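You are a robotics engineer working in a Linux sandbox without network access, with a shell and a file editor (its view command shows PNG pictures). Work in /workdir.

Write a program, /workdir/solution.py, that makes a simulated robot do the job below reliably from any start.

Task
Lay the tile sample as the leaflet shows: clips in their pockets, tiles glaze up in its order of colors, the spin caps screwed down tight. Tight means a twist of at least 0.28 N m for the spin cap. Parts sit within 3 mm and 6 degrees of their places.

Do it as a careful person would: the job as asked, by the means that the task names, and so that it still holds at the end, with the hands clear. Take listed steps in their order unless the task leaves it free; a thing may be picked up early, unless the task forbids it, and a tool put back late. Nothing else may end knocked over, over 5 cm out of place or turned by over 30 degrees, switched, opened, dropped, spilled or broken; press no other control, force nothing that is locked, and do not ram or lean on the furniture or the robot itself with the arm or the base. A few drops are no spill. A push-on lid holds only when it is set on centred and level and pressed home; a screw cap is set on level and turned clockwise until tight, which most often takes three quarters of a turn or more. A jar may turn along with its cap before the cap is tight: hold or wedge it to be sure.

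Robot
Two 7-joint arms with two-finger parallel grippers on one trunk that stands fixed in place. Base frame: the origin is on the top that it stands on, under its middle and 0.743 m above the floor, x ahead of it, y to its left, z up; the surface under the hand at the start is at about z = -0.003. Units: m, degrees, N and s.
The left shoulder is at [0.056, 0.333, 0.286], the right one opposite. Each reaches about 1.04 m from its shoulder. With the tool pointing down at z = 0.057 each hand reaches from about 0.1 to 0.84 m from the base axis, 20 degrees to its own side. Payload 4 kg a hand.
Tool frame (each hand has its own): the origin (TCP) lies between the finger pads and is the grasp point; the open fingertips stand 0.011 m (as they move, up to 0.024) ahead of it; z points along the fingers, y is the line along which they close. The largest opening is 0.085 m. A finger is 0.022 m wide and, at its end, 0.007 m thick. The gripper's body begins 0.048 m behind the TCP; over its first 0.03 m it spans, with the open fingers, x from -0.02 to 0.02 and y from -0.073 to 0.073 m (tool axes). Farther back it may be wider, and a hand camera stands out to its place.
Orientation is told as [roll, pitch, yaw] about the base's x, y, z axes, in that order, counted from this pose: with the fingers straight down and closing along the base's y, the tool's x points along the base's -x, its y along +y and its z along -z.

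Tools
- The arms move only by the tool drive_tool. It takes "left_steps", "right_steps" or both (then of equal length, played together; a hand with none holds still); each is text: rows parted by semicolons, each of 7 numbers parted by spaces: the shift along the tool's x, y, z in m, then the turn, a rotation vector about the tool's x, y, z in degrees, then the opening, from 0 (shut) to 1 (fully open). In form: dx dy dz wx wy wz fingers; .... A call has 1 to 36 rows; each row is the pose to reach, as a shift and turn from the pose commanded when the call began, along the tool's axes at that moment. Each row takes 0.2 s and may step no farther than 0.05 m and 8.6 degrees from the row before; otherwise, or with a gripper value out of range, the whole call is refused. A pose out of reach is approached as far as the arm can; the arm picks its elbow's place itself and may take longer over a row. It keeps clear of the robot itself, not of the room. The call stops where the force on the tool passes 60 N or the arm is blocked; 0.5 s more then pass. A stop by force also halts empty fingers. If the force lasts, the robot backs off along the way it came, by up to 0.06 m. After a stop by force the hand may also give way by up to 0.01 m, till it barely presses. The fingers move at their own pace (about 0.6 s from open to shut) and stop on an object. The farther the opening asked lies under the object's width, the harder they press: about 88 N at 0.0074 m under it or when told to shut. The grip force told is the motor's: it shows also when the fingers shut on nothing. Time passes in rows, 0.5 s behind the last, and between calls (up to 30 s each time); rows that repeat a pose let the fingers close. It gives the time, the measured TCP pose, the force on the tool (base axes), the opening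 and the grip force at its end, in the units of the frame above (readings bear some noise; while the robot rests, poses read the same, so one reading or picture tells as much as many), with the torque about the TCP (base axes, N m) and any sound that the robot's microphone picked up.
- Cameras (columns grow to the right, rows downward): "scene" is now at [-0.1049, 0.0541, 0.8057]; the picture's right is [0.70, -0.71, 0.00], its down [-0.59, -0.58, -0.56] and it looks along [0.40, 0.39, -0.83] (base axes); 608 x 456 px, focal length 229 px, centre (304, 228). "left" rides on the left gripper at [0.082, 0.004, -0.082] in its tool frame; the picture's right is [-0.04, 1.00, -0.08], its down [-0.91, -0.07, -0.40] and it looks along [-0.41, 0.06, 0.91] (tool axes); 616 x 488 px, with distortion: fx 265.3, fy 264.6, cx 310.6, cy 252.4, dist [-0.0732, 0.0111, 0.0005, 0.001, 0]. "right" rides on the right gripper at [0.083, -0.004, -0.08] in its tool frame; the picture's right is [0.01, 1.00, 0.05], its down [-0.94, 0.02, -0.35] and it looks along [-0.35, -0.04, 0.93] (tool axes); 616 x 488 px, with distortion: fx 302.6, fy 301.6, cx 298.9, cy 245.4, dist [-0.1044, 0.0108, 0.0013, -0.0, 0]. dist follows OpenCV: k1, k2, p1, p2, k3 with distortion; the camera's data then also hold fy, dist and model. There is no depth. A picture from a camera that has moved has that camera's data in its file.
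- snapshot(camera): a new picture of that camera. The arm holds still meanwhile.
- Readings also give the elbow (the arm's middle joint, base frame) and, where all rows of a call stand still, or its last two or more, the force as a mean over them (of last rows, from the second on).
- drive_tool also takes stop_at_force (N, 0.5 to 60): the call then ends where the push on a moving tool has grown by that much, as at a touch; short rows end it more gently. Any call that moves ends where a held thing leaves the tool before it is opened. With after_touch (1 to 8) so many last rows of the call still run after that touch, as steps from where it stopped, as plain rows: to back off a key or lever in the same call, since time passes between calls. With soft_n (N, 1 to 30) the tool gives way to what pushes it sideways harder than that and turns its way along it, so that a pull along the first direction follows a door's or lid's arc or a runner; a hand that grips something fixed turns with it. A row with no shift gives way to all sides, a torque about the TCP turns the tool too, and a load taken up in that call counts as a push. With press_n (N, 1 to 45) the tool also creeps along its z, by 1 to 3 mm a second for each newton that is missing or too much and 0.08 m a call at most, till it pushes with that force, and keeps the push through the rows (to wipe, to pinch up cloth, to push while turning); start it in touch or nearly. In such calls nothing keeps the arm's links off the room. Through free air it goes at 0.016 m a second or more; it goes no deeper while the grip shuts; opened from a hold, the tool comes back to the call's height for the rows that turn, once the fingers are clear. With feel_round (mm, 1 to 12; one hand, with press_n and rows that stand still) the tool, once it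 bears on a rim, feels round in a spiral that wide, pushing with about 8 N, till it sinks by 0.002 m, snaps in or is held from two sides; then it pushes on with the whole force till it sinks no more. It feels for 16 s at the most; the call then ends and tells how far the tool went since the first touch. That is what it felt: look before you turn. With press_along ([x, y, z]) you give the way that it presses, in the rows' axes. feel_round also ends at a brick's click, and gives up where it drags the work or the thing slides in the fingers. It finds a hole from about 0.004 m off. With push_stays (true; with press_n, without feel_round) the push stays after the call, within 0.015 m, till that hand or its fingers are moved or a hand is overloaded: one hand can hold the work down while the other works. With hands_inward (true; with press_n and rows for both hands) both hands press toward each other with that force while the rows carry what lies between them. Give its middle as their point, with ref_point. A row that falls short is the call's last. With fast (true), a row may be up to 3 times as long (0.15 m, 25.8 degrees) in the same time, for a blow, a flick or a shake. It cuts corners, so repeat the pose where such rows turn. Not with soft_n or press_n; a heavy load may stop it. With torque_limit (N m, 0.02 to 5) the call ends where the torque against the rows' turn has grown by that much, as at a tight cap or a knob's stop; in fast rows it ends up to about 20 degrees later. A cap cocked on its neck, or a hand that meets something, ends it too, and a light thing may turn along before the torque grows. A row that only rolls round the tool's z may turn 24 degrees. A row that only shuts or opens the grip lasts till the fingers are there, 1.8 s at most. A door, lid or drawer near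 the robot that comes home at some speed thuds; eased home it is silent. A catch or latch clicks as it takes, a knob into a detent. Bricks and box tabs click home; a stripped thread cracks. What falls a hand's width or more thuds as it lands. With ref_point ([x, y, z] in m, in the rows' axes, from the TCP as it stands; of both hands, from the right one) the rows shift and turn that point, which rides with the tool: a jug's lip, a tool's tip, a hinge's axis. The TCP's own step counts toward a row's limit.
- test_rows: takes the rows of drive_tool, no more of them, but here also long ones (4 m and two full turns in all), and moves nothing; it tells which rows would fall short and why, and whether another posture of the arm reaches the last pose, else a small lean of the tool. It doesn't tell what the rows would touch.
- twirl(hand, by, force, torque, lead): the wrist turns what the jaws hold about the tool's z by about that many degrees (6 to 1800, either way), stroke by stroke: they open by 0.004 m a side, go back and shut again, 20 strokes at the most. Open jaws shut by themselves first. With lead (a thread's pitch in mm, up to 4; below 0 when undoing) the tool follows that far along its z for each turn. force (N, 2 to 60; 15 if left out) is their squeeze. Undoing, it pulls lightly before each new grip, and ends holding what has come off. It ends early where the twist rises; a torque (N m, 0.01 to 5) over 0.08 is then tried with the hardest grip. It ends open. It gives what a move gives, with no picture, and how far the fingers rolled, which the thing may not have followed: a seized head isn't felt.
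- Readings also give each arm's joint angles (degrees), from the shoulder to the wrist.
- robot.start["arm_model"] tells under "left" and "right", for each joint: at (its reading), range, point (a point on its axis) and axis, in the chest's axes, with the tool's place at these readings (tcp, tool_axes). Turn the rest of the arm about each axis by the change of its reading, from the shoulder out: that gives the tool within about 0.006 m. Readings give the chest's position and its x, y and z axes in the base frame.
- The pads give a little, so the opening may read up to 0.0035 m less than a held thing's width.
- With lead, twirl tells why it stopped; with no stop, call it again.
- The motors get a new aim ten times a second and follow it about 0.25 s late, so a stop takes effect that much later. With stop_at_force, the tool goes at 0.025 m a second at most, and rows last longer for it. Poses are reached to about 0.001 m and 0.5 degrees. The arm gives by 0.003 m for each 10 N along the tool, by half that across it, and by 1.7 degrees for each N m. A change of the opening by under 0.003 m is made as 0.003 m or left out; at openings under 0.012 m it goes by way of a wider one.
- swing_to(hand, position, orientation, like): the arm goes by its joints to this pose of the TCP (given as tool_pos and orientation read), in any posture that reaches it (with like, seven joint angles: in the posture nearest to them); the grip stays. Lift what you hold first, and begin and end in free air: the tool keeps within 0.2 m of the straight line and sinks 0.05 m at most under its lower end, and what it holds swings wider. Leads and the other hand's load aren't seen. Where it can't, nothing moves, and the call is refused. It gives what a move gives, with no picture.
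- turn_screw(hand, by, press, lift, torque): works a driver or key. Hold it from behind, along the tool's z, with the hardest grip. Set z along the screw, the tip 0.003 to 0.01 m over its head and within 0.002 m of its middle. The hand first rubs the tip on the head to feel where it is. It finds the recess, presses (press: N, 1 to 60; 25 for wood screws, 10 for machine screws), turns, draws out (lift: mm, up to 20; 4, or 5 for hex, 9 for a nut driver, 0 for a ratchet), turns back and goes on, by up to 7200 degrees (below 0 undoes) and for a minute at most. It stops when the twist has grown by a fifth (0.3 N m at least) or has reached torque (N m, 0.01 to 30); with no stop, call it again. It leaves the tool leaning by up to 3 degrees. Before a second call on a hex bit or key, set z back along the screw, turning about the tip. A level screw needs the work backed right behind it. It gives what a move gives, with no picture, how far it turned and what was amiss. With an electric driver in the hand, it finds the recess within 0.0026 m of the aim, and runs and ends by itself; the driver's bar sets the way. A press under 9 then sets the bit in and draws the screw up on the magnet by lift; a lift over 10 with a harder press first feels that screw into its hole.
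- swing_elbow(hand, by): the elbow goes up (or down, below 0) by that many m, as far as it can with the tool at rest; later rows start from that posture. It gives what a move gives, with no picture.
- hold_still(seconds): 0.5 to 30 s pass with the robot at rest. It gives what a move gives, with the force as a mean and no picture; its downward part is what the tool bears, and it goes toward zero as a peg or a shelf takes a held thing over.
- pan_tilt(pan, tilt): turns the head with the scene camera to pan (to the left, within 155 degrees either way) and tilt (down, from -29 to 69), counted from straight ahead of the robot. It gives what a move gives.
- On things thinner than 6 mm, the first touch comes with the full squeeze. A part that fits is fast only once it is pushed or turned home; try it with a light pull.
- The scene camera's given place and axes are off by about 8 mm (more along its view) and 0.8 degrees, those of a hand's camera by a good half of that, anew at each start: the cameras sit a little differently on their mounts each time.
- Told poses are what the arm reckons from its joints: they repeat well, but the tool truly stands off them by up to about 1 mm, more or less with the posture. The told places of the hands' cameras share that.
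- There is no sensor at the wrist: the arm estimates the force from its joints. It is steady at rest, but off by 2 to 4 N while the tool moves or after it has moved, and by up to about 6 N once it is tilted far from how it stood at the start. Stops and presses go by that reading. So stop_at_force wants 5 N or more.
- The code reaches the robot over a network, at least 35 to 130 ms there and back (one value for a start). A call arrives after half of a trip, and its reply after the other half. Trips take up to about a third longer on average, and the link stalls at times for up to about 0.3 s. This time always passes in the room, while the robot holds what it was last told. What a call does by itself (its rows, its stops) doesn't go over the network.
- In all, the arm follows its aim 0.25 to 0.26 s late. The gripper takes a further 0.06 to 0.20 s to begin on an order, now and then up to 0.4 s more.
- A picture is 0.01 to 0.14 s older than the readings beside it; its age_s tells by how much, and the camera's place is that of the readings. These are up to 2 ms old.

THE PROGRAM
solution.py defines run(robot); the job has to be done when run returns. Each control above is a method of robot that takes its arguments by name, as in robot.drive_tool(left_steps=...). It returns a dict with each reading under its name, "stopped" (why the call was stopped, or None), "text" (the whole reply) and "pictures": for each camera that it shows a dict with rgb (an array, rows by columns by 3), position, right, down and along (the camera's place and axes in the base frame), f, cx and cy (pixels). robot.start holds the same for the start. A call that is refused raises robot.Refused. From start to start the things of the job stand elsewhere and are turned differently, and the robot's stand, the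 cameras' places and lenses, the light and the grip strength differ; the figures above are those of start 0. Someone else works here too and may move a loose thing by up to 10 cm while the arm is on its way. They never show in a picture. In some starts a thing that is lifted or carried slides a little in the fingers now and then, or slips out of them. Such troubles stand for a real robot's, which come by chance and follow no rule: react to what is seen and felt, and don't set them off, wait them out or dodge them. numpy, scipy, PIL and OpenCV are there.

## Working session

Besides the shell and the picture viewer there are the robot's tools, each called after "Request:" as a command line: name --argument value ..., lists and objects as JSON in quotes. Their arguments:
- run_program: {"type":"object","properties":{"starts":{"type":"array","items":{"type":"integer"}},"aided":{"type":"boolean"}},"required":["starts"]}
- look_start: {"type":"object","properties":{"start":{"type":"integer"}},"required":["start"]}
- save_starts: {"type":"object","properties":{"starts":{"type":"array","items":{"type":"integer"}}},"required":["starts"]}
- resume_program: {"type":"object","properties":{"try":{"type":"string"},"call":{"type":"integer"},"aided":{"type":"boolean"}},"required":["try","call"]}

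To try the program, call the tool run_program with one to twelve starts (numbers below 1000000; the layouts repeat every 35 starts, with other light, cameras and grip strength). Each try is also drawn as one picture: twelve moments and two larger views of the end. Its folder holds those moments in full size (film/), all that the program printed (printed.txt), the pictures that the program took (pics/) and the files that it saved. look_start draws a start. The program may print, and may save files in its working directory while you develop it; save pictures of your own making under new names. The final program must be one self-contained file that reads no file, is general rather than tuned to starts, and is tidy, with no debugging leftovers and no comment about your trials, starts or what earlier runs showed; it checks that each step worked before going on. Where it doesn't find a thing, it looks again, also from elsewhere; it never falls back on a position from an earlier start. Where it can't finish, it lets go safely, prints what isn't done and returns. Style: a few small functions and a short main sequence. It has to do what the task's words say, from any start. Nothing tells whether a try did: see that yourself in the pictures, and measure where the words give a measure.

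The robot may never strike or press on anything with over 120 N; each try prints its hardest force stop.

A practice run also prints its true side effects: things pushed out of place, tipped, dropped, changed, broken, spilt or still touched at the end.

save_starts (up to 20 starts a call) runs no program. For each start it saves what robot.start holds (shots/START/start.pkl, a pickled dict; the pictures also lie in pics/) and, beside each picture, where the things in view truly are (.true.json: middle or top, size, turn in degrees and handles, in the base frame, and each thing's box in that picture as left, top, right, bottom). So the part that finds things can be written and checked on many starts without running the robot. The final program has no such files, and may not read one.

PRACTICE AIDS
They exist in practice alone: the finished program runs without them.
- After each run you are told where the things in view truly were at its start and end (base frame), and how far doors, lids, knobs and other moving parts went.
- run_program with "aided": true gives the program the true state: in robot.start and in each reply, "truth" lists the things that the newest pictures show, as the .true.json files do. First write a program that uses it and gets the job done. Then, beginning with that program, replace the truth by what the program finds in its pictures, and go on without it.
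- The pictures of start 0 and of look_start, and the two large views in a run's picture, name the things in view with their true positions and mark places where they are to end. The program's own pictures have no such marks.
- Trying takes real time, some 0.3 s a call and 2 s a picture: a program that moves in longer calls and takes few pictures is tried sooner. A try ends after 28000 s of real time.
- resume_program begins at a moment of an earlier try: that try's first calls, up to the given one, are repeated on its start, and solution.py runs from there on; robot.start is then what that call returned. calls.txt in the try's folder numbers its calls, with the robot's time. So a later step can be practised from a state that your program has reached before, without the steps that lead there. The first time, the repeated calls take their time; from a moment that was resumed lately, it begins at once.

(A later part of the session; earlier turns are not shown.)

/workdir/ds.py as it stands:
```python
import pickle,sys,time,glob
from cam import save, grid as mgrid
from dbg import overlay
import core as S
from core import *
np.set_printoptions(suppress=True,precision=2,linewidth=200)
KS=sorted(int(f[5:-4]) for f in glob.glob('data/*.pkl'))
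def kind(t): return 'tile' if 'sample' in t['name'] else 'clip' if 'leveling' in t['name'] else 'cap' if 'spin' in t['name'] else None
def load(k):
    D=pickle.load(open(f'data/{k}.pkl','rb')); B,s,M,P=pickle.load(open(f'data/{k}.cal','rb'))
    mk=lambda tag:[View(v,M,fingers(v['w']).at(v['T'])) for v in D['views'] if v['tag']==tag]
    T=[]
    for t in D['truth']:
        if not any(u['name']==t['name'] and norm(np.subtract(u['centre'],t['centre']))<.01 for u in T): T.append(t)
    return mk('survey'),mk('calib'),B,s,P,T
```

```bash
cd /workdir && cat src/g_bench.py src/h_plan.py src/z_debug.py
```

```text
# ---------------------------------------------------------------- the work place and ways through it

class Seat:
    """Where a part of that name belongs, and the part once it is there."""

    def __init__(self, name, place):
        self.name, self.place, self.part, self.done = name, place, None, False


class Bench:
    """What is known of the work place: the board, the seats, the parts and what else stands around."""

    def __init__(self):
        self.board, self.scale, self.neutral, self.extent = np.eye(4), 1, None, None
        self.stand, self.clutter = Shape(), cKDTree(np.zeros((0, 3)))
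        self.seats, self.parts, self.tried = [], [], []

    @property
    def table(self):
        return raised(self.board, -BOARD_HEIGHT * self.scale)

    @property
    def laid(self):
        return [seat.part for seat in self.seats if seat.part]

    @property
    def loose(self):
        return [part for part in self.parts if part not in self.laid]

    @property
    def clips(self):
        return solids([part for part in self.laid if part.kind == "clip"])

    @property
    def waiting(self):
        return [seat for seat in self.seats if not seat.done]

    def others(self, part=None):
        return solids([other for other in self.parts if other is not part], self.stand)

    def measure(self, views, part, freedom, shift=np.eye(4)):
        """The part as the views show it near its known place. A tile is also tried farther along its length."""
        freedom, others = freedom * (1, 1, 1, 1, 1, part.kind != "cap"), self.others(part)
        offsets = np.linspace(-0.018, 0.018, 7) if part.kind == "tile" else np.zeros(1)
        guesses = [Part(part.kind, shift @ part.place @ pose((offset, 0, 0)), self.scale) for offset in offsets]
        scores = [measure(views, guess, freedom, others, self.neutral, (9, 5, 3, 2)).score for guess in guesses]
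        return guesses[np.argmax(scores - 0.1 * (abs(offsets) > 0.001) - abs(offsets))]

    def room(self, points, part):
        """How far each point lies from everything but the part, up to 0.1. Clutter, never seen whole, counts as nearer."""
        shape = self.others(part) + BASES + BOARD.scaled(self.scale).at(self.board)
        low, high = points.min(0) - 0.1, points.max(0) + 0.1
        near = Shape(solid for solid in shape.solids if (solid[1].max(0) > low).all() and (solid[1].min(0) < high).all())
        return np.minimum(near.distance(points), 0.6 * self.clutter.query(points, distance_upper_bound=0.1)[0]).clip(max=0.1)

    def slack(self, tool, opening, part=None):
        """The share of the wanted clearance that the hand has; the fingertips need less, except from clutter."""
        local = hand_points(round(opening, 3))
        points = apply(tool, local)
        room = np.minimum(self.room(points, part), points[:, 2] - self.table[2, 3] + 0.003)
        berth = self.clutter.query(points, distance_upper_bound=0.04)[0].min() - 0.004
        return min(1, berth / 0.036, (room / np.interp(local[:, 2], (-0.07, -0.02), (0.025, 0.005))).min())


def route(hand, bench, goal, share=1):
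    """That share of the lowest way to the goal that keeps the hand and its load clear of things, if there is one."""
    def slack(tool):
        points = apply(tool, hand_points(round(hand.opening, 3))[::3])
        if hand.load:
            points = np.vstack([points, apply(tool @ hand.hold, hand.load.skin)])
        return min(bench.room(points, hand.load).min(), points[:, 2].min() - bench.table[2, 3])

    for margin in (0.022, 0.008):
        margin = min(margin, 0.8 * slack(hand.aim), 0.8 * max(slack(goal), 0.003)) - 0.001
        for arch, bulge in itertools.product((0, 0.03, 0.06, 0.1, 0.16, 0.24, 0.32), (0, 0.07, -0.07, -0.15)):
            path = sweep(hand.aim, goal, bulge, arch)
            leg = path[:int(share * len(path)) + 1]
            if all(slack(tool) > margin for tool in path) and hand.reaches(leg):
                log('route', len(path), arch, bulge, round(margin, 3), share) if arch > 0.06 or share < 1 or margin < 0.006 else 0 #D
                return leg
    log('NO ROUTE', stance_of(goal) * (1, 1e3, 1e3, 1, 1, 1), getattr(hand, 'why', '')) #D
    return []


def travel(hand, bench, goal):
    """Go to the goal. Where no whole way will do, go half of one, or over the board, and try again from there."""
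    hubs = [lookout(bench.board[:3, 3] + 0.15 * UP, facing) for facing in (stance_of(hand.aim)[3], 0, stance_of(goal)[3])]
    for stop, share in [(hand.aim, 1), (goal, 0.5)] + [(hub, 1) for hub in hubs]:
        if stop is not hand.aim:
            hand.drive(route(hand, bench, stop, share))
            hand.raise_elbow()
        if path := route(hand, bench, goal):
            return hand.drive(path)
    raise Trouble("there is no clear way for the hand")


def tour(hand, bench, frame, stops):
    """Visit the stops that can be reached, each a point in the frame, a facing and a pitch, and look from each."""
    for point, facing, pitch in stops:
        hand.opening = 0.085 if bench.slack(hand.aim, 0.085) > 0.5 else hand.opening
        if path := route(hand, bench, lookout(apply(frame, point), facing, pitch)):
            hand.drive(path)
            yield hand.look()


def lift_off(hand, bench):
    """Draw the fingers away, upward or backward, where there is more room."""
    ways = [straight(hand.aim, end, 0.012) for end in (raised(hand.aim, 0.055), hand.aim @ BACK)]
    hand.drive(max(ways, key=lambda way: min(bench.slack(tool, hand.opening) for tool in way[1:])))


def release(hand, bench):
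    hand.load = None
    hand.grip(max(hand.read("width") + 0.005, 0.013))
    lift_off(hand, bench)


def probe(hand, bench, point):
    """Press the shut fingers on the surface at the point. Gives how much higher than the point it is."""
    def hover(facing):
        tool = lookout(point, facing, most_lean=35)
        points = apply(tool, hand_points(0))
        tips = points[points[:, 2] < points[:, 2].min() + 0.002]
        return pose(point - (*tips[:, :2].mean(0), tips[:, 2].min() - 0.012)) @ tool

    above = max(map(hover, sorted(range(-80, 81, 20), key=abs)), key=lambda tool: bench.slack(raised(tool, -0.006), 0))
    hand.opening = 0
    travel(hand, bench, raised(above, 0.05))
    hand.drive([above], 0.01)
    hand.feel(raised(above, -0.014))
    excess = hand.press(10) - above[2, 3] + 0.012
    log('  probe', round(excess * 1e3, 1), stance_of(above)[3:]) #D
    return excess


# ---------------------------------------------------------------- looking over the work place

SPOTS = [(0.1, 0), (0.1, 0.26), (-0.15, 0.26), (-0.12, 0), (-0.1, -0.24), (0.1, -0.26)]
OVERVIEW = [((*spot, 0.33), -80, 0) for spot in SPOTS] + [((*spot, 0.33), 80, 0) for spot in SPOTS[::-1]]
CLOSE_UPS = [(height * UP, facing, pitch) for height, facing, pitch in (
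    (0.2, -80, 0), (0.1, -80, 0), (0.12, -60, 20), (0.14, -80, -20), (0.13, 0, 0), (0.14, 80, -20), (0.12, 60, 20), (0.1, 80, 0))]


def get_ready(robot, hand):
    """Raise both hands and park the right one."""
    rises = {side: np.linspace(0, robot.start[side + "_tool_pos"][2] - 0.4, 9)[1:] for side in ("left", "right")}
    hand.reply = robot.drive_tool(**{side + "_steps": ";".join(f"0 0 {z:.4f} 0 0 0 1" for z in rises[side]) for side in rises})
    hand.aim = hand.tool
    hand.swing("right", (0.42, -0.33, 0.4), 0)
    hand.swing("right", (0.2, -0.62, 0.4), -64)


def unwind(hand, bench):
    """Bring the raised hand high over the board, with the arm in its plain posture."""
    above = lookout(bench.board[:3, 3] + 0.39 * UP, -90)
    hand.swing("left", above[:3, 3], stance_of(above)[0])


def overview(hand, bench, spread=1):
    """Look at the work place from above, from stops spread that wide."""
    yield from tour(hand, bench, bench.board @ np.diag([spread, spread, 1, 1]), OVERVIEW)
    travel(hand, bench, lookout(bench.board[:3, 3] + 0.39 * UP, 0))
    unwind(hand, bench)


def spot_board(robot, hand, bench):
    """Find the board with the scene camera, with the left arm out of the way if need be, and bring that hand over it."""
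    pan, tilt = robot.start["head pan, tilt"]
    for bearing, glance in ((-20, 0), (60, 25), (100, -25), (30, 0)):
        score, bench.board, bench.scale = find_board([View(robot.snapshot(camera="scene")["pictures"]["scene"])])
        log('scene', score, bench.board[:3, 3] * 1e3) #D
        if score > 0.55:
            return unwind(hand, bench)
        for step in np.linspace(stance_of(hand.aim)[0], bearing, 3)[1:]:
            hand.swing("left", tool_at([step, 0.35, 0.4, -90, 0, 0])[:3, 3], step)
        robot.pan_tilt(pan=pan + glance, tilt=tilt)
    raise Trouble("the board is not to be seen")


def learn_board(hand, bench, views, height_doubt):
    bench.board, bench.scale, hand.mount, share = calibrate(views, bench.board, bench.scale, hand.mount, height_doubt)
    log('calibrated', share, d6(bench.board), bench.scale) #D
    if share < 0.7:
        raise Trouble("the board cannot be measured")


def learn_seats(bench, colours):
    """List the seats in the order of the leaflet's steps."""
    def seat(name, spot, height):
        return Seat(name, bench.board @ pose(np.array([*spot, height]) * bench.scale, 90 * UP))

    log(colours) #D
    bench.seats = ([seat("clip", spot, -POCKET_DEPTH) for spot in POCKETS]
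                   + [seat(colour + " tile", spot, 0) for colour, spot in zip(colours, SLOTS)]
                   + [seat("cap", spot, TILE_TOP) for spot in POCKETS])


def learn_clutter(bench, clouds):
    """Keep the points that two stops agree on and that belong neither to the table nor to the kit."""
    clouds = [cloud[cloud[:, 2] > bench.table[2, 3] + 0.02] for cloud in clouds]
    points = np.unique(np.round(np.vstack(clouds) / 0.004), axis=0) * 0.004
    votes = sum(cKDTree(cloud).query(points)[0] < 0.008 for cloud in clouds)
    kit = solids(bench.parts, BOARD.scaled(bench.scale).at(bench.board))
    apart = np.minimum(kit.distance(points), kit.distance(points - 0.02 * UP))
    bench.clutter = cKDTree(points[(votes > 1) & (apart > 0.022) & ((bench.stand + BASES).distance(points) > 0.025)])


def in_pocket(offset):
    return norm(offset[:2, 3]) < 0.0018 and tilt_of(offset) < 2.5 and norm(turn_of(offset)) < 5


def better_slid(bench, part, seat):
    """Whether the part is the seat's tile, near enough to be slid there and too close to things to be pinched."""
    near = (abs(apply(inv(seat.place) @ part.place, part.skin) - part.skin) < (0.03, 0.02, 0.0105)).all()
    return (part.kind == "tile" and part.name == seat.name and near
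            and all(grip.cost > 4 for grip in takes(bench, part, part.place, pinches(part, part.place))))


def learn_parts(bench, views):
    """Strike off the parts that have not stayed in their seats, as far as they lie open, and find the loose ones."""
    for seat in (seat for seat in bench.seats if seat.part):
        covered = solids([part for part in bench.laid if part.kind == "tile"]).distance(seat.place[None, :3, 3])[0] < 0.01
        if not (seat.done and covered):
            seen = bench.measure(views, seat.part, ANY_WAY / 3)
            log('  still', seat.name, round(seen.score, 2), d6(inv(seat.place) @ seen.place)) #D
            seat.part = seat.part if seat.done or seen.score > 0.5 else None
            seat.done = seat.done and seen.score > 0.5 and in_pocket(inv(seat.place) @ seen.place)
    fixed = solids(bench.laid, bench.stand + BOARD.scaled(bench.scale).at(raised(bench.board, -0.007)))
    wanted = [seat.name for seat in bench.seats if not seat.part]
    bench.parts = bench.laid + find_parts(views, wanted, bench.table, bench.scale, bench.neutral, fixed)
    log('parts', *[p.name[:2] + ' %.2f' % p.score + (' %s' % d6(p.place) if tilt_of(p.place) > 0.5 else '') for p in bench.parts if p not in bench.laid]) #D


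def survey(hand, bench):
    """Measure the board, read the leaflet, and find the parts and the things to keep clear of."""
    stereo = [(view, [hand.look_from(shift) for shift in ((0.03, 0, 0), (-0.03, 0.03, 0))]) for view in overview(hand, bench)]
    views = [view for view, _ in stereo]
    _, bench.board, bench.scale = find_board(views)
    learn_board(hand, bench, views, 0.01)
    bench.stand, colours = read_leaflet(views, find_sheet(views, bench.board, bench.table[2, 3]))
    close_ups = list(tour(hand, bench, bench.board, CLOSE_UPS))
    bench.board = raised(bench.board, probe(hand, bench, bench.board[:3, 3]))
    lift_off(hand, bench)
    learn_board(hand, bench, views + close_ups, 0)
    learn_seats(bench, colours)
    around = grid(bench.table, 0.15, 0.3, 0.005)
    mosaic = middle_value([view.colours(around) for view in views])
    bench.neutral = np.nanmedian(mosaic[FRAME.scaled(bench.scale).at(bench.board).distance(around) > 0.01], 0)
    learn_parts(bench, views)
    bench.extent = Delaunay(solids(bench.parts, bench.stand + BASES).corners()[:, :2])
    for view in itertools.chain(*(neighbours for _, neighbours in stereo)):
        view.camera = view.told @ hand.mount
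    learn_clutter(bench, [relief(*stereo.pop()) for _ in views])


# ---------------------------------------------------------------- choosing grips

Plan = collections.namedtuple("Plan", "cost grip goal final")


class Grip:
    """A way to take a part: `hold` is the part's pose in the tool frame."""

    def __init__(self, part, hold, width, cost):
        self.part, self.hold, self.width, self.cost = part, hold, width, cost
        self.opening = width + (0.006 if part.kind == "tile" else 0.013)

    def tool(self, place):
        return place @ inv(self.hold)

    def stoop(self):
        """How a clip or cap that is held from the side is set down: leaning so that it falls upright, or else lying."""
        lean = tilt_of(self.hold @ DOWN)
        angle = 0 if lean < 47 or self.part.kind == "tile" else lean - 28 if lean < 100 else LYING
        tilted = pose(turn=angle * unit(np.cross(UP, self.hold[2, :3])))
        return raised(tilted, -apply(tilted, self.part.skin)[:, 2].min())

    @property
    def rest(self):
        return self.stoop if tilt_of(self.stoop) > 90 else np.eye(4)


def cheapest(plans, count=None):
    return sorted((plan for plan in plans if plan.cost < np.inf), key=lambda plan: plan.cost)[:count]


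def alike_turns(part):
    """The turns about its axis that leave the part as it is."""
    return [turned(yaw) for yaw in range(0, 360, 15 if part.kind == "cap" else 180)]


def pinches(part, place):
    """Where the part can be pinched: frames at the height of the fingertips' lowest corner with y along
    the closing line, each with the part's width there and a cost."""
    if part.kind == "tile":
        return [(pose((x, 0, 0.0055)), 0.05, (x / 0.03) ** 2) for x in np.linspace(-0.04, 0.04, 9)]
    if part.kind == "cap":
        stem, foot = [(0, 0.0272, 0)], [(0, 0.04)]
    else:
        stem, foot = [(0, 0.0025, 0), (90, 0.0125, 3), (65, 0.0124, 7), (115, 0.0124, 7)], [(0, 0.032), (90, 0.028)]
    fallen = tilt_of(place) > 45
    spots = [(x, 0, 0.007) for x in (-0.011, -0.007, 0.007, 0.011)] if fallen else [UP * (0.01 if part.kind == "cap" else 0.018)]
    return ([(turned(yaw) @ pose(spot), width, cost) for yaw, width, cost in stem for spot in spots]
            + [(turned(yaw) @ raised(DOWN, 0.012), width, 8) for yaw, width in foot if fallen])


def grips(part, frames, scale):
    for (frame, width, cost), turn, pitch in itertools.product(frames, alike_turns(part), range(-65, 66, 5)):
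        rise = 0.011 * (np.cos(np.radians(pitch)) + abs(np.sin(np.radians(pitch))))
        tool = frame @ pose(rise * UP, (0, pitch, 0)) @ DOWN @ pose((0.011 - fingertip(width * scale)) * UP)
        yield Grip(part, inv(turn @ raised(tool, frame[2, 3] * (scale - 1))), width * scale, cost)


def strain(tool):
    """How awkward the pose is for the arm."""
    _, distance, _, facing, *lean = stance_of(tool)
    if not 0.25 < distance < 0.69 or abs(facing) > 165:
        return np.inf
    return (np.interp(distance, (0.25, 0.28, 0.6, 0.69), (1, 0, 0, 2)) + np.interp(abs(facing), (0, 85, 165), (0, 0.1, 7))
            + (norm(lean) / 25) ** 2)


def effort(bench, grip, tools):
    """The cost of having the hand at these poses: strain, nearness to things, and earlier tries at the same spot."""
    cost = max(strain(tool) for tool in tools)
    if cost == np.inf:
        return cost
    slack = min(bench.slack(tool, grip.opening, grip.part) for tool in tools)
    repeats = sum(abs(tools[0] - tool)[:3, 3].max() < 0.08 and abs(tools[0] - tool).max() < 0.25 for tool in bench.tried)
    return cost + (6 + 1 / slack) * (1 - slack) ** 2 + 2 * repeats if slack > 0.1 else np.inf


def taking(grip, place):
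    """The poses that the hand passes to take the part from that place, from the lowest up."""
    return [grip.tool(place), grip.tool(place) @ pose(-0.03 * UP), grip.tool(place) @ BACK]


def putting(grip, goal, final):
    """The poses that the hand passes to bring the part to the goal, from the lowest up."""
    if final and grip.part.kind == "cap":
        return [grip.tool(raised(goal, z) @ turned(-a)) for z, a in ((0, STROKE), (0, STROKE / 2), (0, 0), (0.06, 0))]
    return [grip.tool(raised(goal if final else goal @ grip.stoop, z)) for z in (0.008 * final, 0.03, 0.06)]


def takes(bench, part, place, frames):
    """The grips at those frames that can take the part from that place, the best first."""
    choices = list(grips(part, frames, bench.scale))
    for grip in choices:
        grip.cost += effort(bench, grip, taking(grip, place))
    return cheapest(choices)


def plans_to_seat(bench, seat, choices):
    known = {}
    for grip in choices:
        for goal in seat.place @ np.array(alike_turns(grip.part)):
            key = np.int32(np.round(grip.tool(goal) * 1000)).tobytes()
            if key not in known:
                known[key] = effort(bench, grip, putting(grip, goal, True))
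            yield Plan(grip.cost + 1.5 * known[key], grip, goal, True)


def plans_at_seat(bench, seat, part):
    return cheapest(plans_to_seat(bench, seat, grips(part, pinches(part, seat.place), bench.scale)))


def free_spots(bench, part):
    """A few clear places on the table among the kit, handy for the arm and near the part."""
    points = grid(bench.table, 0.3, 0.4, 0.02).reshape(-1, 3)
    points = points[bench.extent.find_simplex(points[:, :2]) >= 0]
    room = np.min([bench.room(points + z * UP, part) for z in (0.005, 0.04, 0.1, 0.16)], 0)
    distance = norm((points - SHOULDER)[:, :2], axis=1)
    cost = np.interp(distance, (0.1, 0.3, 0.55, 0.8), (3, 0, 0, 3)) + norm(points - part.place[:3, 3], axis=1) - 30 * room
    spots = []
    for point in points[cost.argsort()]:
        if len(spots) < 6 and all(norm(point - spot) > 0.06 for spot in spots):
            spots.append(point)
    return spots


def plans_to_table(bench, grip):
    part = grip.part
    for spot, yaw in itertools.product(free_spots(bench, part), range(0, 360, 20)):
        goal = pose(spot, yaw * UP)
        room = bench.room(apply(goal, part.skin), part).min()
        if room > 0.008:
            cost = effort(bench, grip, putting(grip, goal, False)) + 0.02 / room + norm(spot - part.place[:3, 3])
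            yield Plan(grip.cost + cost, grip, goal, False)


def plans_by_way_of_table(bench, seat, choices):
    """Ways to set a part down where the next grip can take it to the seat, or stand it up; the cost covers both moves."""
    part = choices[0].part
    seating = [Grip(part, plan.grip.hold @ turn, plan.grip.width, plan.cost) for turn in alike_turns(part)[::2]
               for plan in plans_at_seat(bench, seat, part)[:1 if part.kind == "cap" else 6]]
    for grip in dict.fromkeys(choices[:3] + list({grip.width: grip for grip in choices[::-1]}.values())):
        onward, count, toll = seating, 30, 2
        if tilt_of(grip.rest) > 45:
            onward, count, toll = [later for later in grips(part, pinches(part, grip.rest), bench.scale)
                                   if tilt_of(later.tool(grip.rest) @ DOWN) < 46 and tilt_of(later.rest) < 45], 70, 4
        for plan in cheapest(plans_to_table(bench, grip), count):
            costs = [later.cost + effort(bench, later, taking(later, plan.goal @ grip.rest)[:1]) for later in onward]
            yield plan._replace(cost=plan.cost + min(costs, default=np.inf) + toll)


def corner(tile, goal):
    """Where a tile that is drawn lengthwise and then sideways to the goal changes its direction."""
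    return tile.place @ pose((inv(tile.place) @ goal)[:3, 3] * (1, 0, 0))


def slides_freely(bench, tile, goal):
    """Whether the tile can be drawn to the goal without running into a rail, a part or anything else."""
    way = straight(tile.place, corner(tile, goal), 0.01) + straight(corner(tile, goal), goal, 0.01)
    stops = (bench.others(tile) + rim(BED).scaled(bench.scale).at(raised(bench.board, 0.0014))).edges[:, 0]
    stops = stops[tile.solid.distance(stops) > -0.002]
    least = min(0.002, bench.room(apply(tile.place, tile.skin), tile).min() - 0.003)
    return (all(tile.shape.distance(apply(inv(place), stops)).min() > -0.0035 for place in way)
            and all(bench.room(apply(place, tile.skin), tile).min() > least for place in way[::-3]))


def plans_to_drag(bench, tile):
    """Ways to draw a tile that cannot be pinched where it lies into the open, under the fingertips."""
    touches = takes(bench, tile, tile.place, [(pose(TILE_TOP * UP, yaw * UP), 0, 0) for yaw in range(0, 180, 20)])
    for along, across in itertools.product(np.linspace(-0.2, 0.2, 9), (-0.08, -0.04, -0.02, 0, 0.02, 0.04, 0.08)):
        goal = tile.place @ pose((along, across, 0))
        way = straight(tile.place, corner(tile, goal)) + straight(corner(tile, goal), goal)
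        if bench.extent.find_simplex(goal[:2, 3]) >= 0 and slides_freely(bench, tile, goal):
            for later, grip in itertools.product(takes(bench, tile, goal, pinches(tile, goal)[1::3])[:1], touches[:24:3]):
                cost = effort(bench, grip, [grip.tool(place) for place in way]) + len(way) / 4
                yield Plan(later.cost + grip.cost + cost + 2, grip, goal, False)


def plans(bench, seat):
    """Ways to get a part to the seat, the best first. Where another tile has fallen there, it is cleared away
    before, or else what hems it in."""
    def choices(part):
        return takes(bench, part, part.place, pinches(part, part.place))

    def aside(part):
        return cheapest(plan for grip in choices(part)[:3] for plan in plans_to_table(bench, grip))

    near = [part for part in bench.loose if part.solid.distance(seat.place[None, :3, 3])[0] < 0.045]
    for tile in (part for part in near if part.kind == "tile" and part.name != seat.name):
        yield from aside(tile)
        yield from cheapest(plans_to_drag(bench, tile))
        for part in bench.loose:
            yield from aside(part) if part is not tile and tile.solid.distance(part.solid.corners()).min() < 0.02 else []
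        if tile.solid.distance(seat.place[None, :3, 3])[0] < 0.015:
            return
    options = [choices(part) for part in [part for part in near if part.name == seat.name] or bench.loose if part.name == seat.name]
    found, spare = list(plans_to_seat(bench, seat, itertools.chain(*options))), []
    for tile in (part for part in bench.loose if part.kind == "tile" and part.name == seat.name):
        found += plans_to_drag(bench, tile) if all(grip.cost > 4 for grip in options[0]) else []
    for option in filter(None, options):
        if all(plan.cost > option[0].cost + 3 for plan in found):
            found += plans_by_way_of_table(bench, seat, option)
        else:
            spare.append(option)
    yield from cheapest(found)
    yield from cheapest(plan for option in spare for plan in plans_by_way_of_table(bench, seat, option))


def choose(hand, plans, what):
    """The first of the plans whose poses the arm reaches."""
    def reaches(leg):
        key = np.int32(np.round(leg[0] * 100)).tobytes()
        if key not in known and len(known) < 250:
            known[key] = hand.reaches(sweep(hand.aim, leg[-1], 0, 0.1) + leg[::-1])
            skipped.append(hand.why) if not known[key] else 0 #D
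        return known.get(key)

    known = {}
    hand.raise_elbow()
    skipped = [] #D
    for plan in plans:
        legs = [putting(plan.grip, plan.goal, plan.final)]
        legs += [taking(plan.grip, plan.grip.part.place)] if what == "fetch" else []
        if all(map(reaches, legs)):
            log('PLAN', what, plan.grip.part.name, 'final' if plan.final else 'STAGE', round(plan.grip.cost, 1), round(plan.cost, 1), 'w', plan.grip.width, 'pitch', round(np.degrees(np.arcsin(-plan.grip.hold[0, 2]))), *[stance_of(leg[0]) * (1, 1e3, 1e3, 1, 1, 1) for leg in legs[::-1]], hand.reply['clock'], 'real', round(time.time() - T0)) #D
            log('  unreachable', *skipped[:1], len(skipped)) if skipped else 0 #D
            return plan
    log('  unreachable', *skipped[:3], len(skipped)) #D
    raise Trouble(f"there is no way to {what} the part")


import pickle, time, copy
np.set_printoptions(suppress=True, precision=1, linewidth=200)
RESUME = False; T0 = time.time()
def d6(T): return np.r_[T[:3, 3] * 1000, turn_of(T)]
def log(*a): print(*[round(float(x), 4) if isinstance(x, (float, np.floating)) else '[' + ' '.join('%.1f' % v for v in x) + ']' if isinstance(x, np.ndarray) else x for x in a], file=open('log.txt', 'a'))
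def noise(r):
    for l in r['text'].split('\n'):
        if any(w in l for w in ('sound', 'heard', 'thud', 'click', 'crack')): log('   ~', l[:200])
def checkpoint(hand, bench):
    h = copy.copy(hand); h.robot = None; h.reply = {k: v for k, v in hand.reply.items() if k != 'pictures'}
    pickle.dump(freeze((h, bench)), open('cp_%.2f.pkl' % hand.reply['clock'], 'wb'))
def freeze(x, memo=None):
    memo = {} if memo is None else memo
    if type(x).__name__ in ('Hand', 'Bench', 'Part', 'Seat', 'Shape', 'Grip'):
        if id(x) not in memo:
            memo[id(x)] = d = {'@': type(x).__name__}; d.update({k: freeze(v, memo) for k, v in vars(x).items()})
        return memo[id(x)]
    return type(x)(freeze(v, memo) for v in x) if type(x) in (list, tuple) else x
def thaw(x, memo=None):
    memo = {} if memo is None else memo
    if type(x) is dict and '@' in x:
        if id(x) not in memo:
            memo[id(x)] = o = object.__new__(globals()[x['@']]); vars(o).update({k: thaw(v, memo) for k, v in x.items() if k != '@'})
        return memo[id(x)]
    return type(x)(thaw(v, memo) for v in x) if type(x) in (list, tuple) else x
def restore(robot):
    import base64, zlib
    hand, bench = thaw(pickle.loads(zlib.decompress(base64.b64decode(RESUME)))); hand.robot, hand.reply = robot, robot.start
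    return hand, bench

TROUBLES = []
def give_up(hand, trouble):
    log('TROUBLE', str(trouble)[:200], hand.reply['clock']); TROUBLES.append(str(trouble)); return TROUBLES.count(str(trouble)) > 2 and len(set(TROUBLES[-3:])) == 1 or len(TROUBLES) > 14
_run, _attempt = run, attempt
def run(robot):
    global attempt, get_ready, Hand, Bench
    if RESUME:
        hand, bench = restore(robot); H, B = Hand, Bench
        def get_ready(r, h):
            global Hand, Bench
            Hand, Bench = H, B
        Hand, Bench = (lambda r: hand), (lambda: bench)
        def attempt(robot, hand, bench, spread):
            global attempt
            attempt = _attempt; prelude(hand, bench)
            work(hand, bench)
    _run(robot)
def prelude(hand, bench): pass
```

```bash
cd /workdir && ls runs | tail -8; cat x_st.py; cat rp.py; d=$(ls -d runs/* | tail -1); ls $d; cat $d/log.txt | tail -20; cat $d/printed.txt | tail -30
```

```text
045_start129
045_start131
045_start134
045_start137
046_start103
047_start103
048_start103
049_start103
def run(robot):
    hand, bench = restore(robot); hand.aim = hand.tool; hand.opening = 0.0176
    def show(tag):
        r = robot.snapshot(camera='left'); T = r['truth']; T = T['things'] if isinstance(T, dict) else T
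        T = [t for t in T if any(k in str(t.get('name')) for k in ('blue s', 'orange', 'clip', 'cap')) and t['centre'][0] < 0.31]
        print(tag, d6(inv(bench.seats[-1].place) @ hand.tool @ hand.hold)[:3], hand.read('force'), *['%s %s %s/%s' % (t['name'][:2], np.int32(np.round(np.array(t['centre'])*1e3)), t.get('yaw'), t.get('tilt')) for t in T])
    show('start')
    for k in range(2):
        s = hand.drive([raised(hand.aim, -0.008)], 0.002, stop_at_force=6); show(k)
        if s: break
from ds import *
import json,os
from PIL import Image
class Run:
    def __init__(s,d):
        s.d=sorted(glob.glob(f'/workdir/runs/{d}*'))[0]; s.cps=sorted(glob.glob(s.d+'/cp_*.pkl'),key=lambda f:float(f.split('cp_')[1][:-4]))
        s.calls=[l.split() for l in open(s.d+'/calls.txt') if l[0].isdigit()]
        ns=sorted(int(os.path.basename(f).split('_')[0]) for f in glob.glob(s.d+'/pics/*_left.png'))[1:]
        s.snaps=list(zip(ns,[float(c[1]) for c in s.calls if c[3]=='snapshot'][len(glob.glob(s.d+'/pics/*_scene.png'))-1:]))
        s.looks=None
        if os.path.exists(s.d+'/looks.txt'): s.looks=np.loadtxt(s.d+'/looks.txt',ndmin=2)
        if s.cps:
            h,b=s.cp(0); n=[n for n,t in s.snaps if t<=h.reply['clock']+.5][-1]
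            s.mount=h.mount; s.off=inv(h.tool)@View(s.pic(n)).told
        else: s.mount=np.eye(4)
    def cp(s,t):
        f=[f for f in s.cps if float(f.split('cp_')[1][:-4])<=t] or s.cps[:1]
        return thaw(pickle.load(open(f[-1],'rb')))
    def pic(s,n):
        p=json.load(open(f'{s.d}/pics/{n:03d}_left.json')); p['rgb']=np.array(Image.open(f'{s.d}/pics/{n:03d}_left.png').convert('RGB')); return p
    def view(s,n,w=.02):
        p=s.pic(n)
        if s.looks is not None:
            l=s.looks[[a for a,_ in s.snaps].index(n)]; T,w=l[2:18].reshape(4,4),l[1]
        else: T=View(p).told@inv(s.off)
        v=View(p,s.mount,fingers(w).at(T)); v.tool=T; v.hold=l[18:].reshape(4,4) if s.looks is not None else None; return v
    def between(s,a,b): return [n for n,t in s.snaps if a<=t<=b]
calls.txt
film
film.png
pics
printed.txt
solution.py
start [-0.9  0.8 13. ] [-0.1, -2.5, 0.0] or [301 366  21] -91.0/1 bl [240 360  22] 94.0/1 le [274 406  36] -86.0/8 sp [275 409  52] -172.0/8
0 [-0.8  0.4 13. ] [0.0, -1.7, 0.1] or [301 366  21] -91.0/1 bl [241 360  22] 94.0/1 le [275 407  36] -87.0/8 sp [275 409  52] -173.0/8cat: runs/049_start103/log.txt: No such file or directory
```

```bash
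cd /workdir && grep -n "PLAN fetch cap" -A14 runs/045_start103/log.txt | tail -48 | cut -c1-190; cat t57.py; cat t58.py
```

```text
117-  turn 90 13.1 0.01 | -1 6 [2.2, -0.2, -0.8] [-0.1 0.6 11.5 -0.2 0.2 -90.2]
118-  turn 90 12.1 0.08 | 6 6 [1.0, 2.0, 2.0] [-0.3 0.5 10.6 -0.1 0.2 -90.1]
119-  turn 90 11.1 0.01 | 0 4 [-1.5, -1.5, 0.9] [-0.5 0.3 9.5 -0.2 0.2 -90.1]
120-  turn 90 10.1 0.04 | -1 13 [-0.1, -1.5, 5.2] [-0.4 0.2 8.8 -0.2 0.4 -90.3]
121-  turn 90 9.1 0.08 | 0 7 [0.1, 0.0, 4.4] [-0.5 0.1 7.6 -0.4 0.4 -90.3]
122-  turn 90 8.1 -0.01 | 0 -1 [-1.7, -0.7, 3.5] [-0.1 0.2 6.6 -0.2 0.2 -90.3]
--
136:PLAN fetch cap final 2.1 5.4 w 0.0276 pitch 30 [-64.5 259.7 33.9 -1.0 0.5 30.0] [5.7 373.0 58.9 -18.6 9.6 28.4] 1234.0 real 1495
137-  seen cap 0.94 [-0.1 1.1 0.0 0.0 -0.0 0.0]
138-  seen cap 0.91 [-0.1 -0.1 0.0 0.0 0.0 -0.0]
139-  gripped 0.0271 0.0276 [0.4 0.2 0.8 -0.0 0.1 0.3] [-0.5, -3.6, 3.3]
140-  held 1.0 [0.8 -0.1 -1.1 0.1 0.8 -0.0] 1.9 0.0271 
141-  held 1.0 [0.5 0.1 -0.8 -0.0 0.3 -0.0] 1.1 0.0271 
142-  touch {} [-0.6 0.9 12.8 0.1 0.2 0.0] [-0.8, -2.4, 1.6]
143-PLAN reach cap final 0 0.6 w 0.0276 pitch 15 [6.8 289.9 58.6 -34.7 8.5 12.3] 1313.6 real 1554
144-  AFTER cap 0.73 [-0.2 0.1 12.6 0.2 0.1 -0.0]
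145-  turn 90 12.6 0.11 | 0 7 [2.0, -2.9, 1.8] [0.2 -0.4 11.5 0.0 -0.0 -90.1]
146-  turn 90 11.6 0.1 | -1 1 [2.2, -1.4, 0.8] [0.3 -0.1 10.3 0.2 0.1 -90.1]
147-  turn 90 10.6 0.05 | 5 3 [-0.7, -3.3, 4.2] [0.2 -0.1 9.6 0.0 0.1 -90.0]
148-  turn 90 9.6 -0.04 | 1 -22 [-0.2, -4.3, 1.0] [0.4 0.1 8.3 -0.1 -0.2 -90.3]
149-  turn 90 8.6 0.03 | 0 -1 [0.8, -4.1, -0.7] [0.1 0.0 7.4 0.0 -0.0 -90.3]
150-  turn 90 7.6 0.14 | 0 -3 [0.3, -3.5, 6.1] [0.6 -0.3 6.2 0.0 0.1 -89.9]
--
229:PLAN fetch cap STAGE 2.8 7.5 w 0.0276 pitch -65 [61.0 457.7 32.8 30.8 -20.7 34.5] [63.3 302.0 44.8 -53.3 -22.4 -16.8] 2345.6 real 3146
230-  seen cap 0.87 [0.7 0.5 0.6 0.1 -0.2 0.0]
231-  seen cap 0.91 [-0.1 0.0 0.6 -0.7 0.1 -0.0]
232-  gripped 0.0283 0.0276 [-0.1 0.1 0.9 0.1 0.1 -0.0] [-0.2, 0.0, 1.4]
233-  held 0.9 [0.3 0.2 -0.4 -0.1 -0.0 0.0] 0.6 0.0283 
234:PLAN fetch cap final 0.4 1.0 w 0.0276 pitch 15 [45.4 490.1 33.5 -5.4 1.4 14.9] [6.8 289.9 58.6 -34.7 8.5 12.3] 2418.6 real 3186
235-  seen cap 0.33 [-2.0 9.5 0.0 -0.0 -0.0 0.0]
236-TROUBLE the cap is not where it was 2426.6
237-let go 0.04 0.0 [-0.9, -3.7, 1.5] [357.4 638.7 101.4] 2426.6
238-parts ca 0.91
239:PLAN fetch cap final 0.4 1.0 w 0.0276 pitch 15 [50.5 481.3 49.0 18.4 -4.9 13.9] [6.8 289.9 58.6 -34.7 8.5 12.3] 2534.7 real 3287
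240-  seen cap 0.95 [-0.5 -0.0 0.0 -0.5 0.7 0.0]
241-  seen cap 0.91 [-0.0 0.0 -0.5 0.3 -0.2 0.0]
242-  gripped 0.0271 0.0276 [-0.1 0.2 -0.4 -0.2 0.3 -0.4] [0.3, -1.4, -0.3]
243-  held 0.91 [-0.5 0.1 0.1 -0.0 0.8 -0.0] 0.4 0.0271 
244-  held 0.89 [-0.4 -0.1 0.1 0.0 1.0 -0.0] 0.4 0.0271 
245-  board 0.76 [-0.4 0.2 0.1 -0.0 -0.0 0.0]
246-  touch {} [-0.2 -0.4 17.8 -0.3 -0.2 -0.1] [-1.9, -1.0, 2.4]
247-PLAN reach cap final 0 0.6 w 0.0276 pitch 15 [6.8 289.9 58.6 -34.7 8.5 12.3] 2587.6 real 3340
248-  board 0.73 [-0.5 0.3 0.1 -0.0 0.0 -0.0]
249-  AFTER cap -0.02 [0.4 0.5 16.6 0.0 0.0 -0.0]
250-  board 0.74 [-0.1 0.1 0.3 0.0 -0.0 -0.0]
251-  AFTER cap 0.04 [1.9 -1.1 10.4 0.3 0.6 -0.0]
252-  AFTER cap 0.08 [-1.6 -0.1 18.6 -0.0 -0.2 -0.0]
253-  board 0.78 [-0.1 0.2 -0.2 0.0 -0.0 -0.0]
from rp import *
r=Run('045_start137'); h,b=r.cp(680)
ns=r.between(575,656); print(ns); V=[r.view(n) for n in ns]
fixed = solids(b.laid, b.stand + BOARD.scaled(b.scale).at(raised(b.board, -0.007)))
for c in candidates(V,'tile',b.table,b.scale,b.neutral,fixed):
    if norm(c.place[:2,3]-(.327,.619))<.09: print(c.name,round(c.score,2),d6(c.place))
P=pose((.326,.618,b.table[2,3]),(0,0,71)); m=measure(V,Part('tile',P,b.scale),ON_LEVEL,fixed,b.neutral); print('truth fit',m.name,m.score,d6(m.place))
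pts=grid(pose((.36,.57,b.table[2,3]+.009)),.15,.15,.0007)
mos=np.nan_to_num(middle_value([v.colours(pts) for v in V]))
v=min(V,key=lambda v:norm(v.project(P[:3,3])-(308,200)))
im=Image.new('RGB',(616+430,488)); im.paste(Image.fromarray(v.picture['rgb']),(0,0)); im.paste(Image.fromarray(np.uint8(mos)),(616,0)); im.save('o.png')
from rp import *
def col(V,place,neutral):
    face=[v.colours(grid(place@pose(.009*UP),.06,.01,.01)) for v in V]
    c=middle_value(np.reshape(face,(-1,3)),.4)/neutral
    return cv2.cvtColor(np.float32([[c]]),cv2.COLOR_RGB2HSV)[0,0],c
r=Run('045_start137'); h,b=r.cp(680); V=[r.view(n) for n in r.between(575,656)]
print('bare',col(V,pose((.3266,.6186,b.table[2,3]),(0,0,71)),b.neutral)[0].round(2).tolist())
import core
core.GLAZES['bare']=tuple(col(V,pose((.3266,.6186,b.table[2,3]),(0,0,71)),b.neutral)[0])
for d in sorted(glob.glob('runs/04[25]*')+glob.glob('runs/038*')):
    if not glob.glob(d+'/cp_*'): continue
    r=Run(d[5:]); h,b=r.cp(0); V=[r.view(n) for n,t in r.snaps[:36:3]]
    print(d[14:],*['%s h%.0f s%.2f v%.2f own %.2f bare %.2f |'%(p.name[:2],*hsv,core.unlikeness(c)[:4].min(),core.unlikeness(c)[4]) for nm in ('white tile','orange tile') for p in b.parts if p.name==nm for hsv,c in [col(V,p.place,b.neutral)]])
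```

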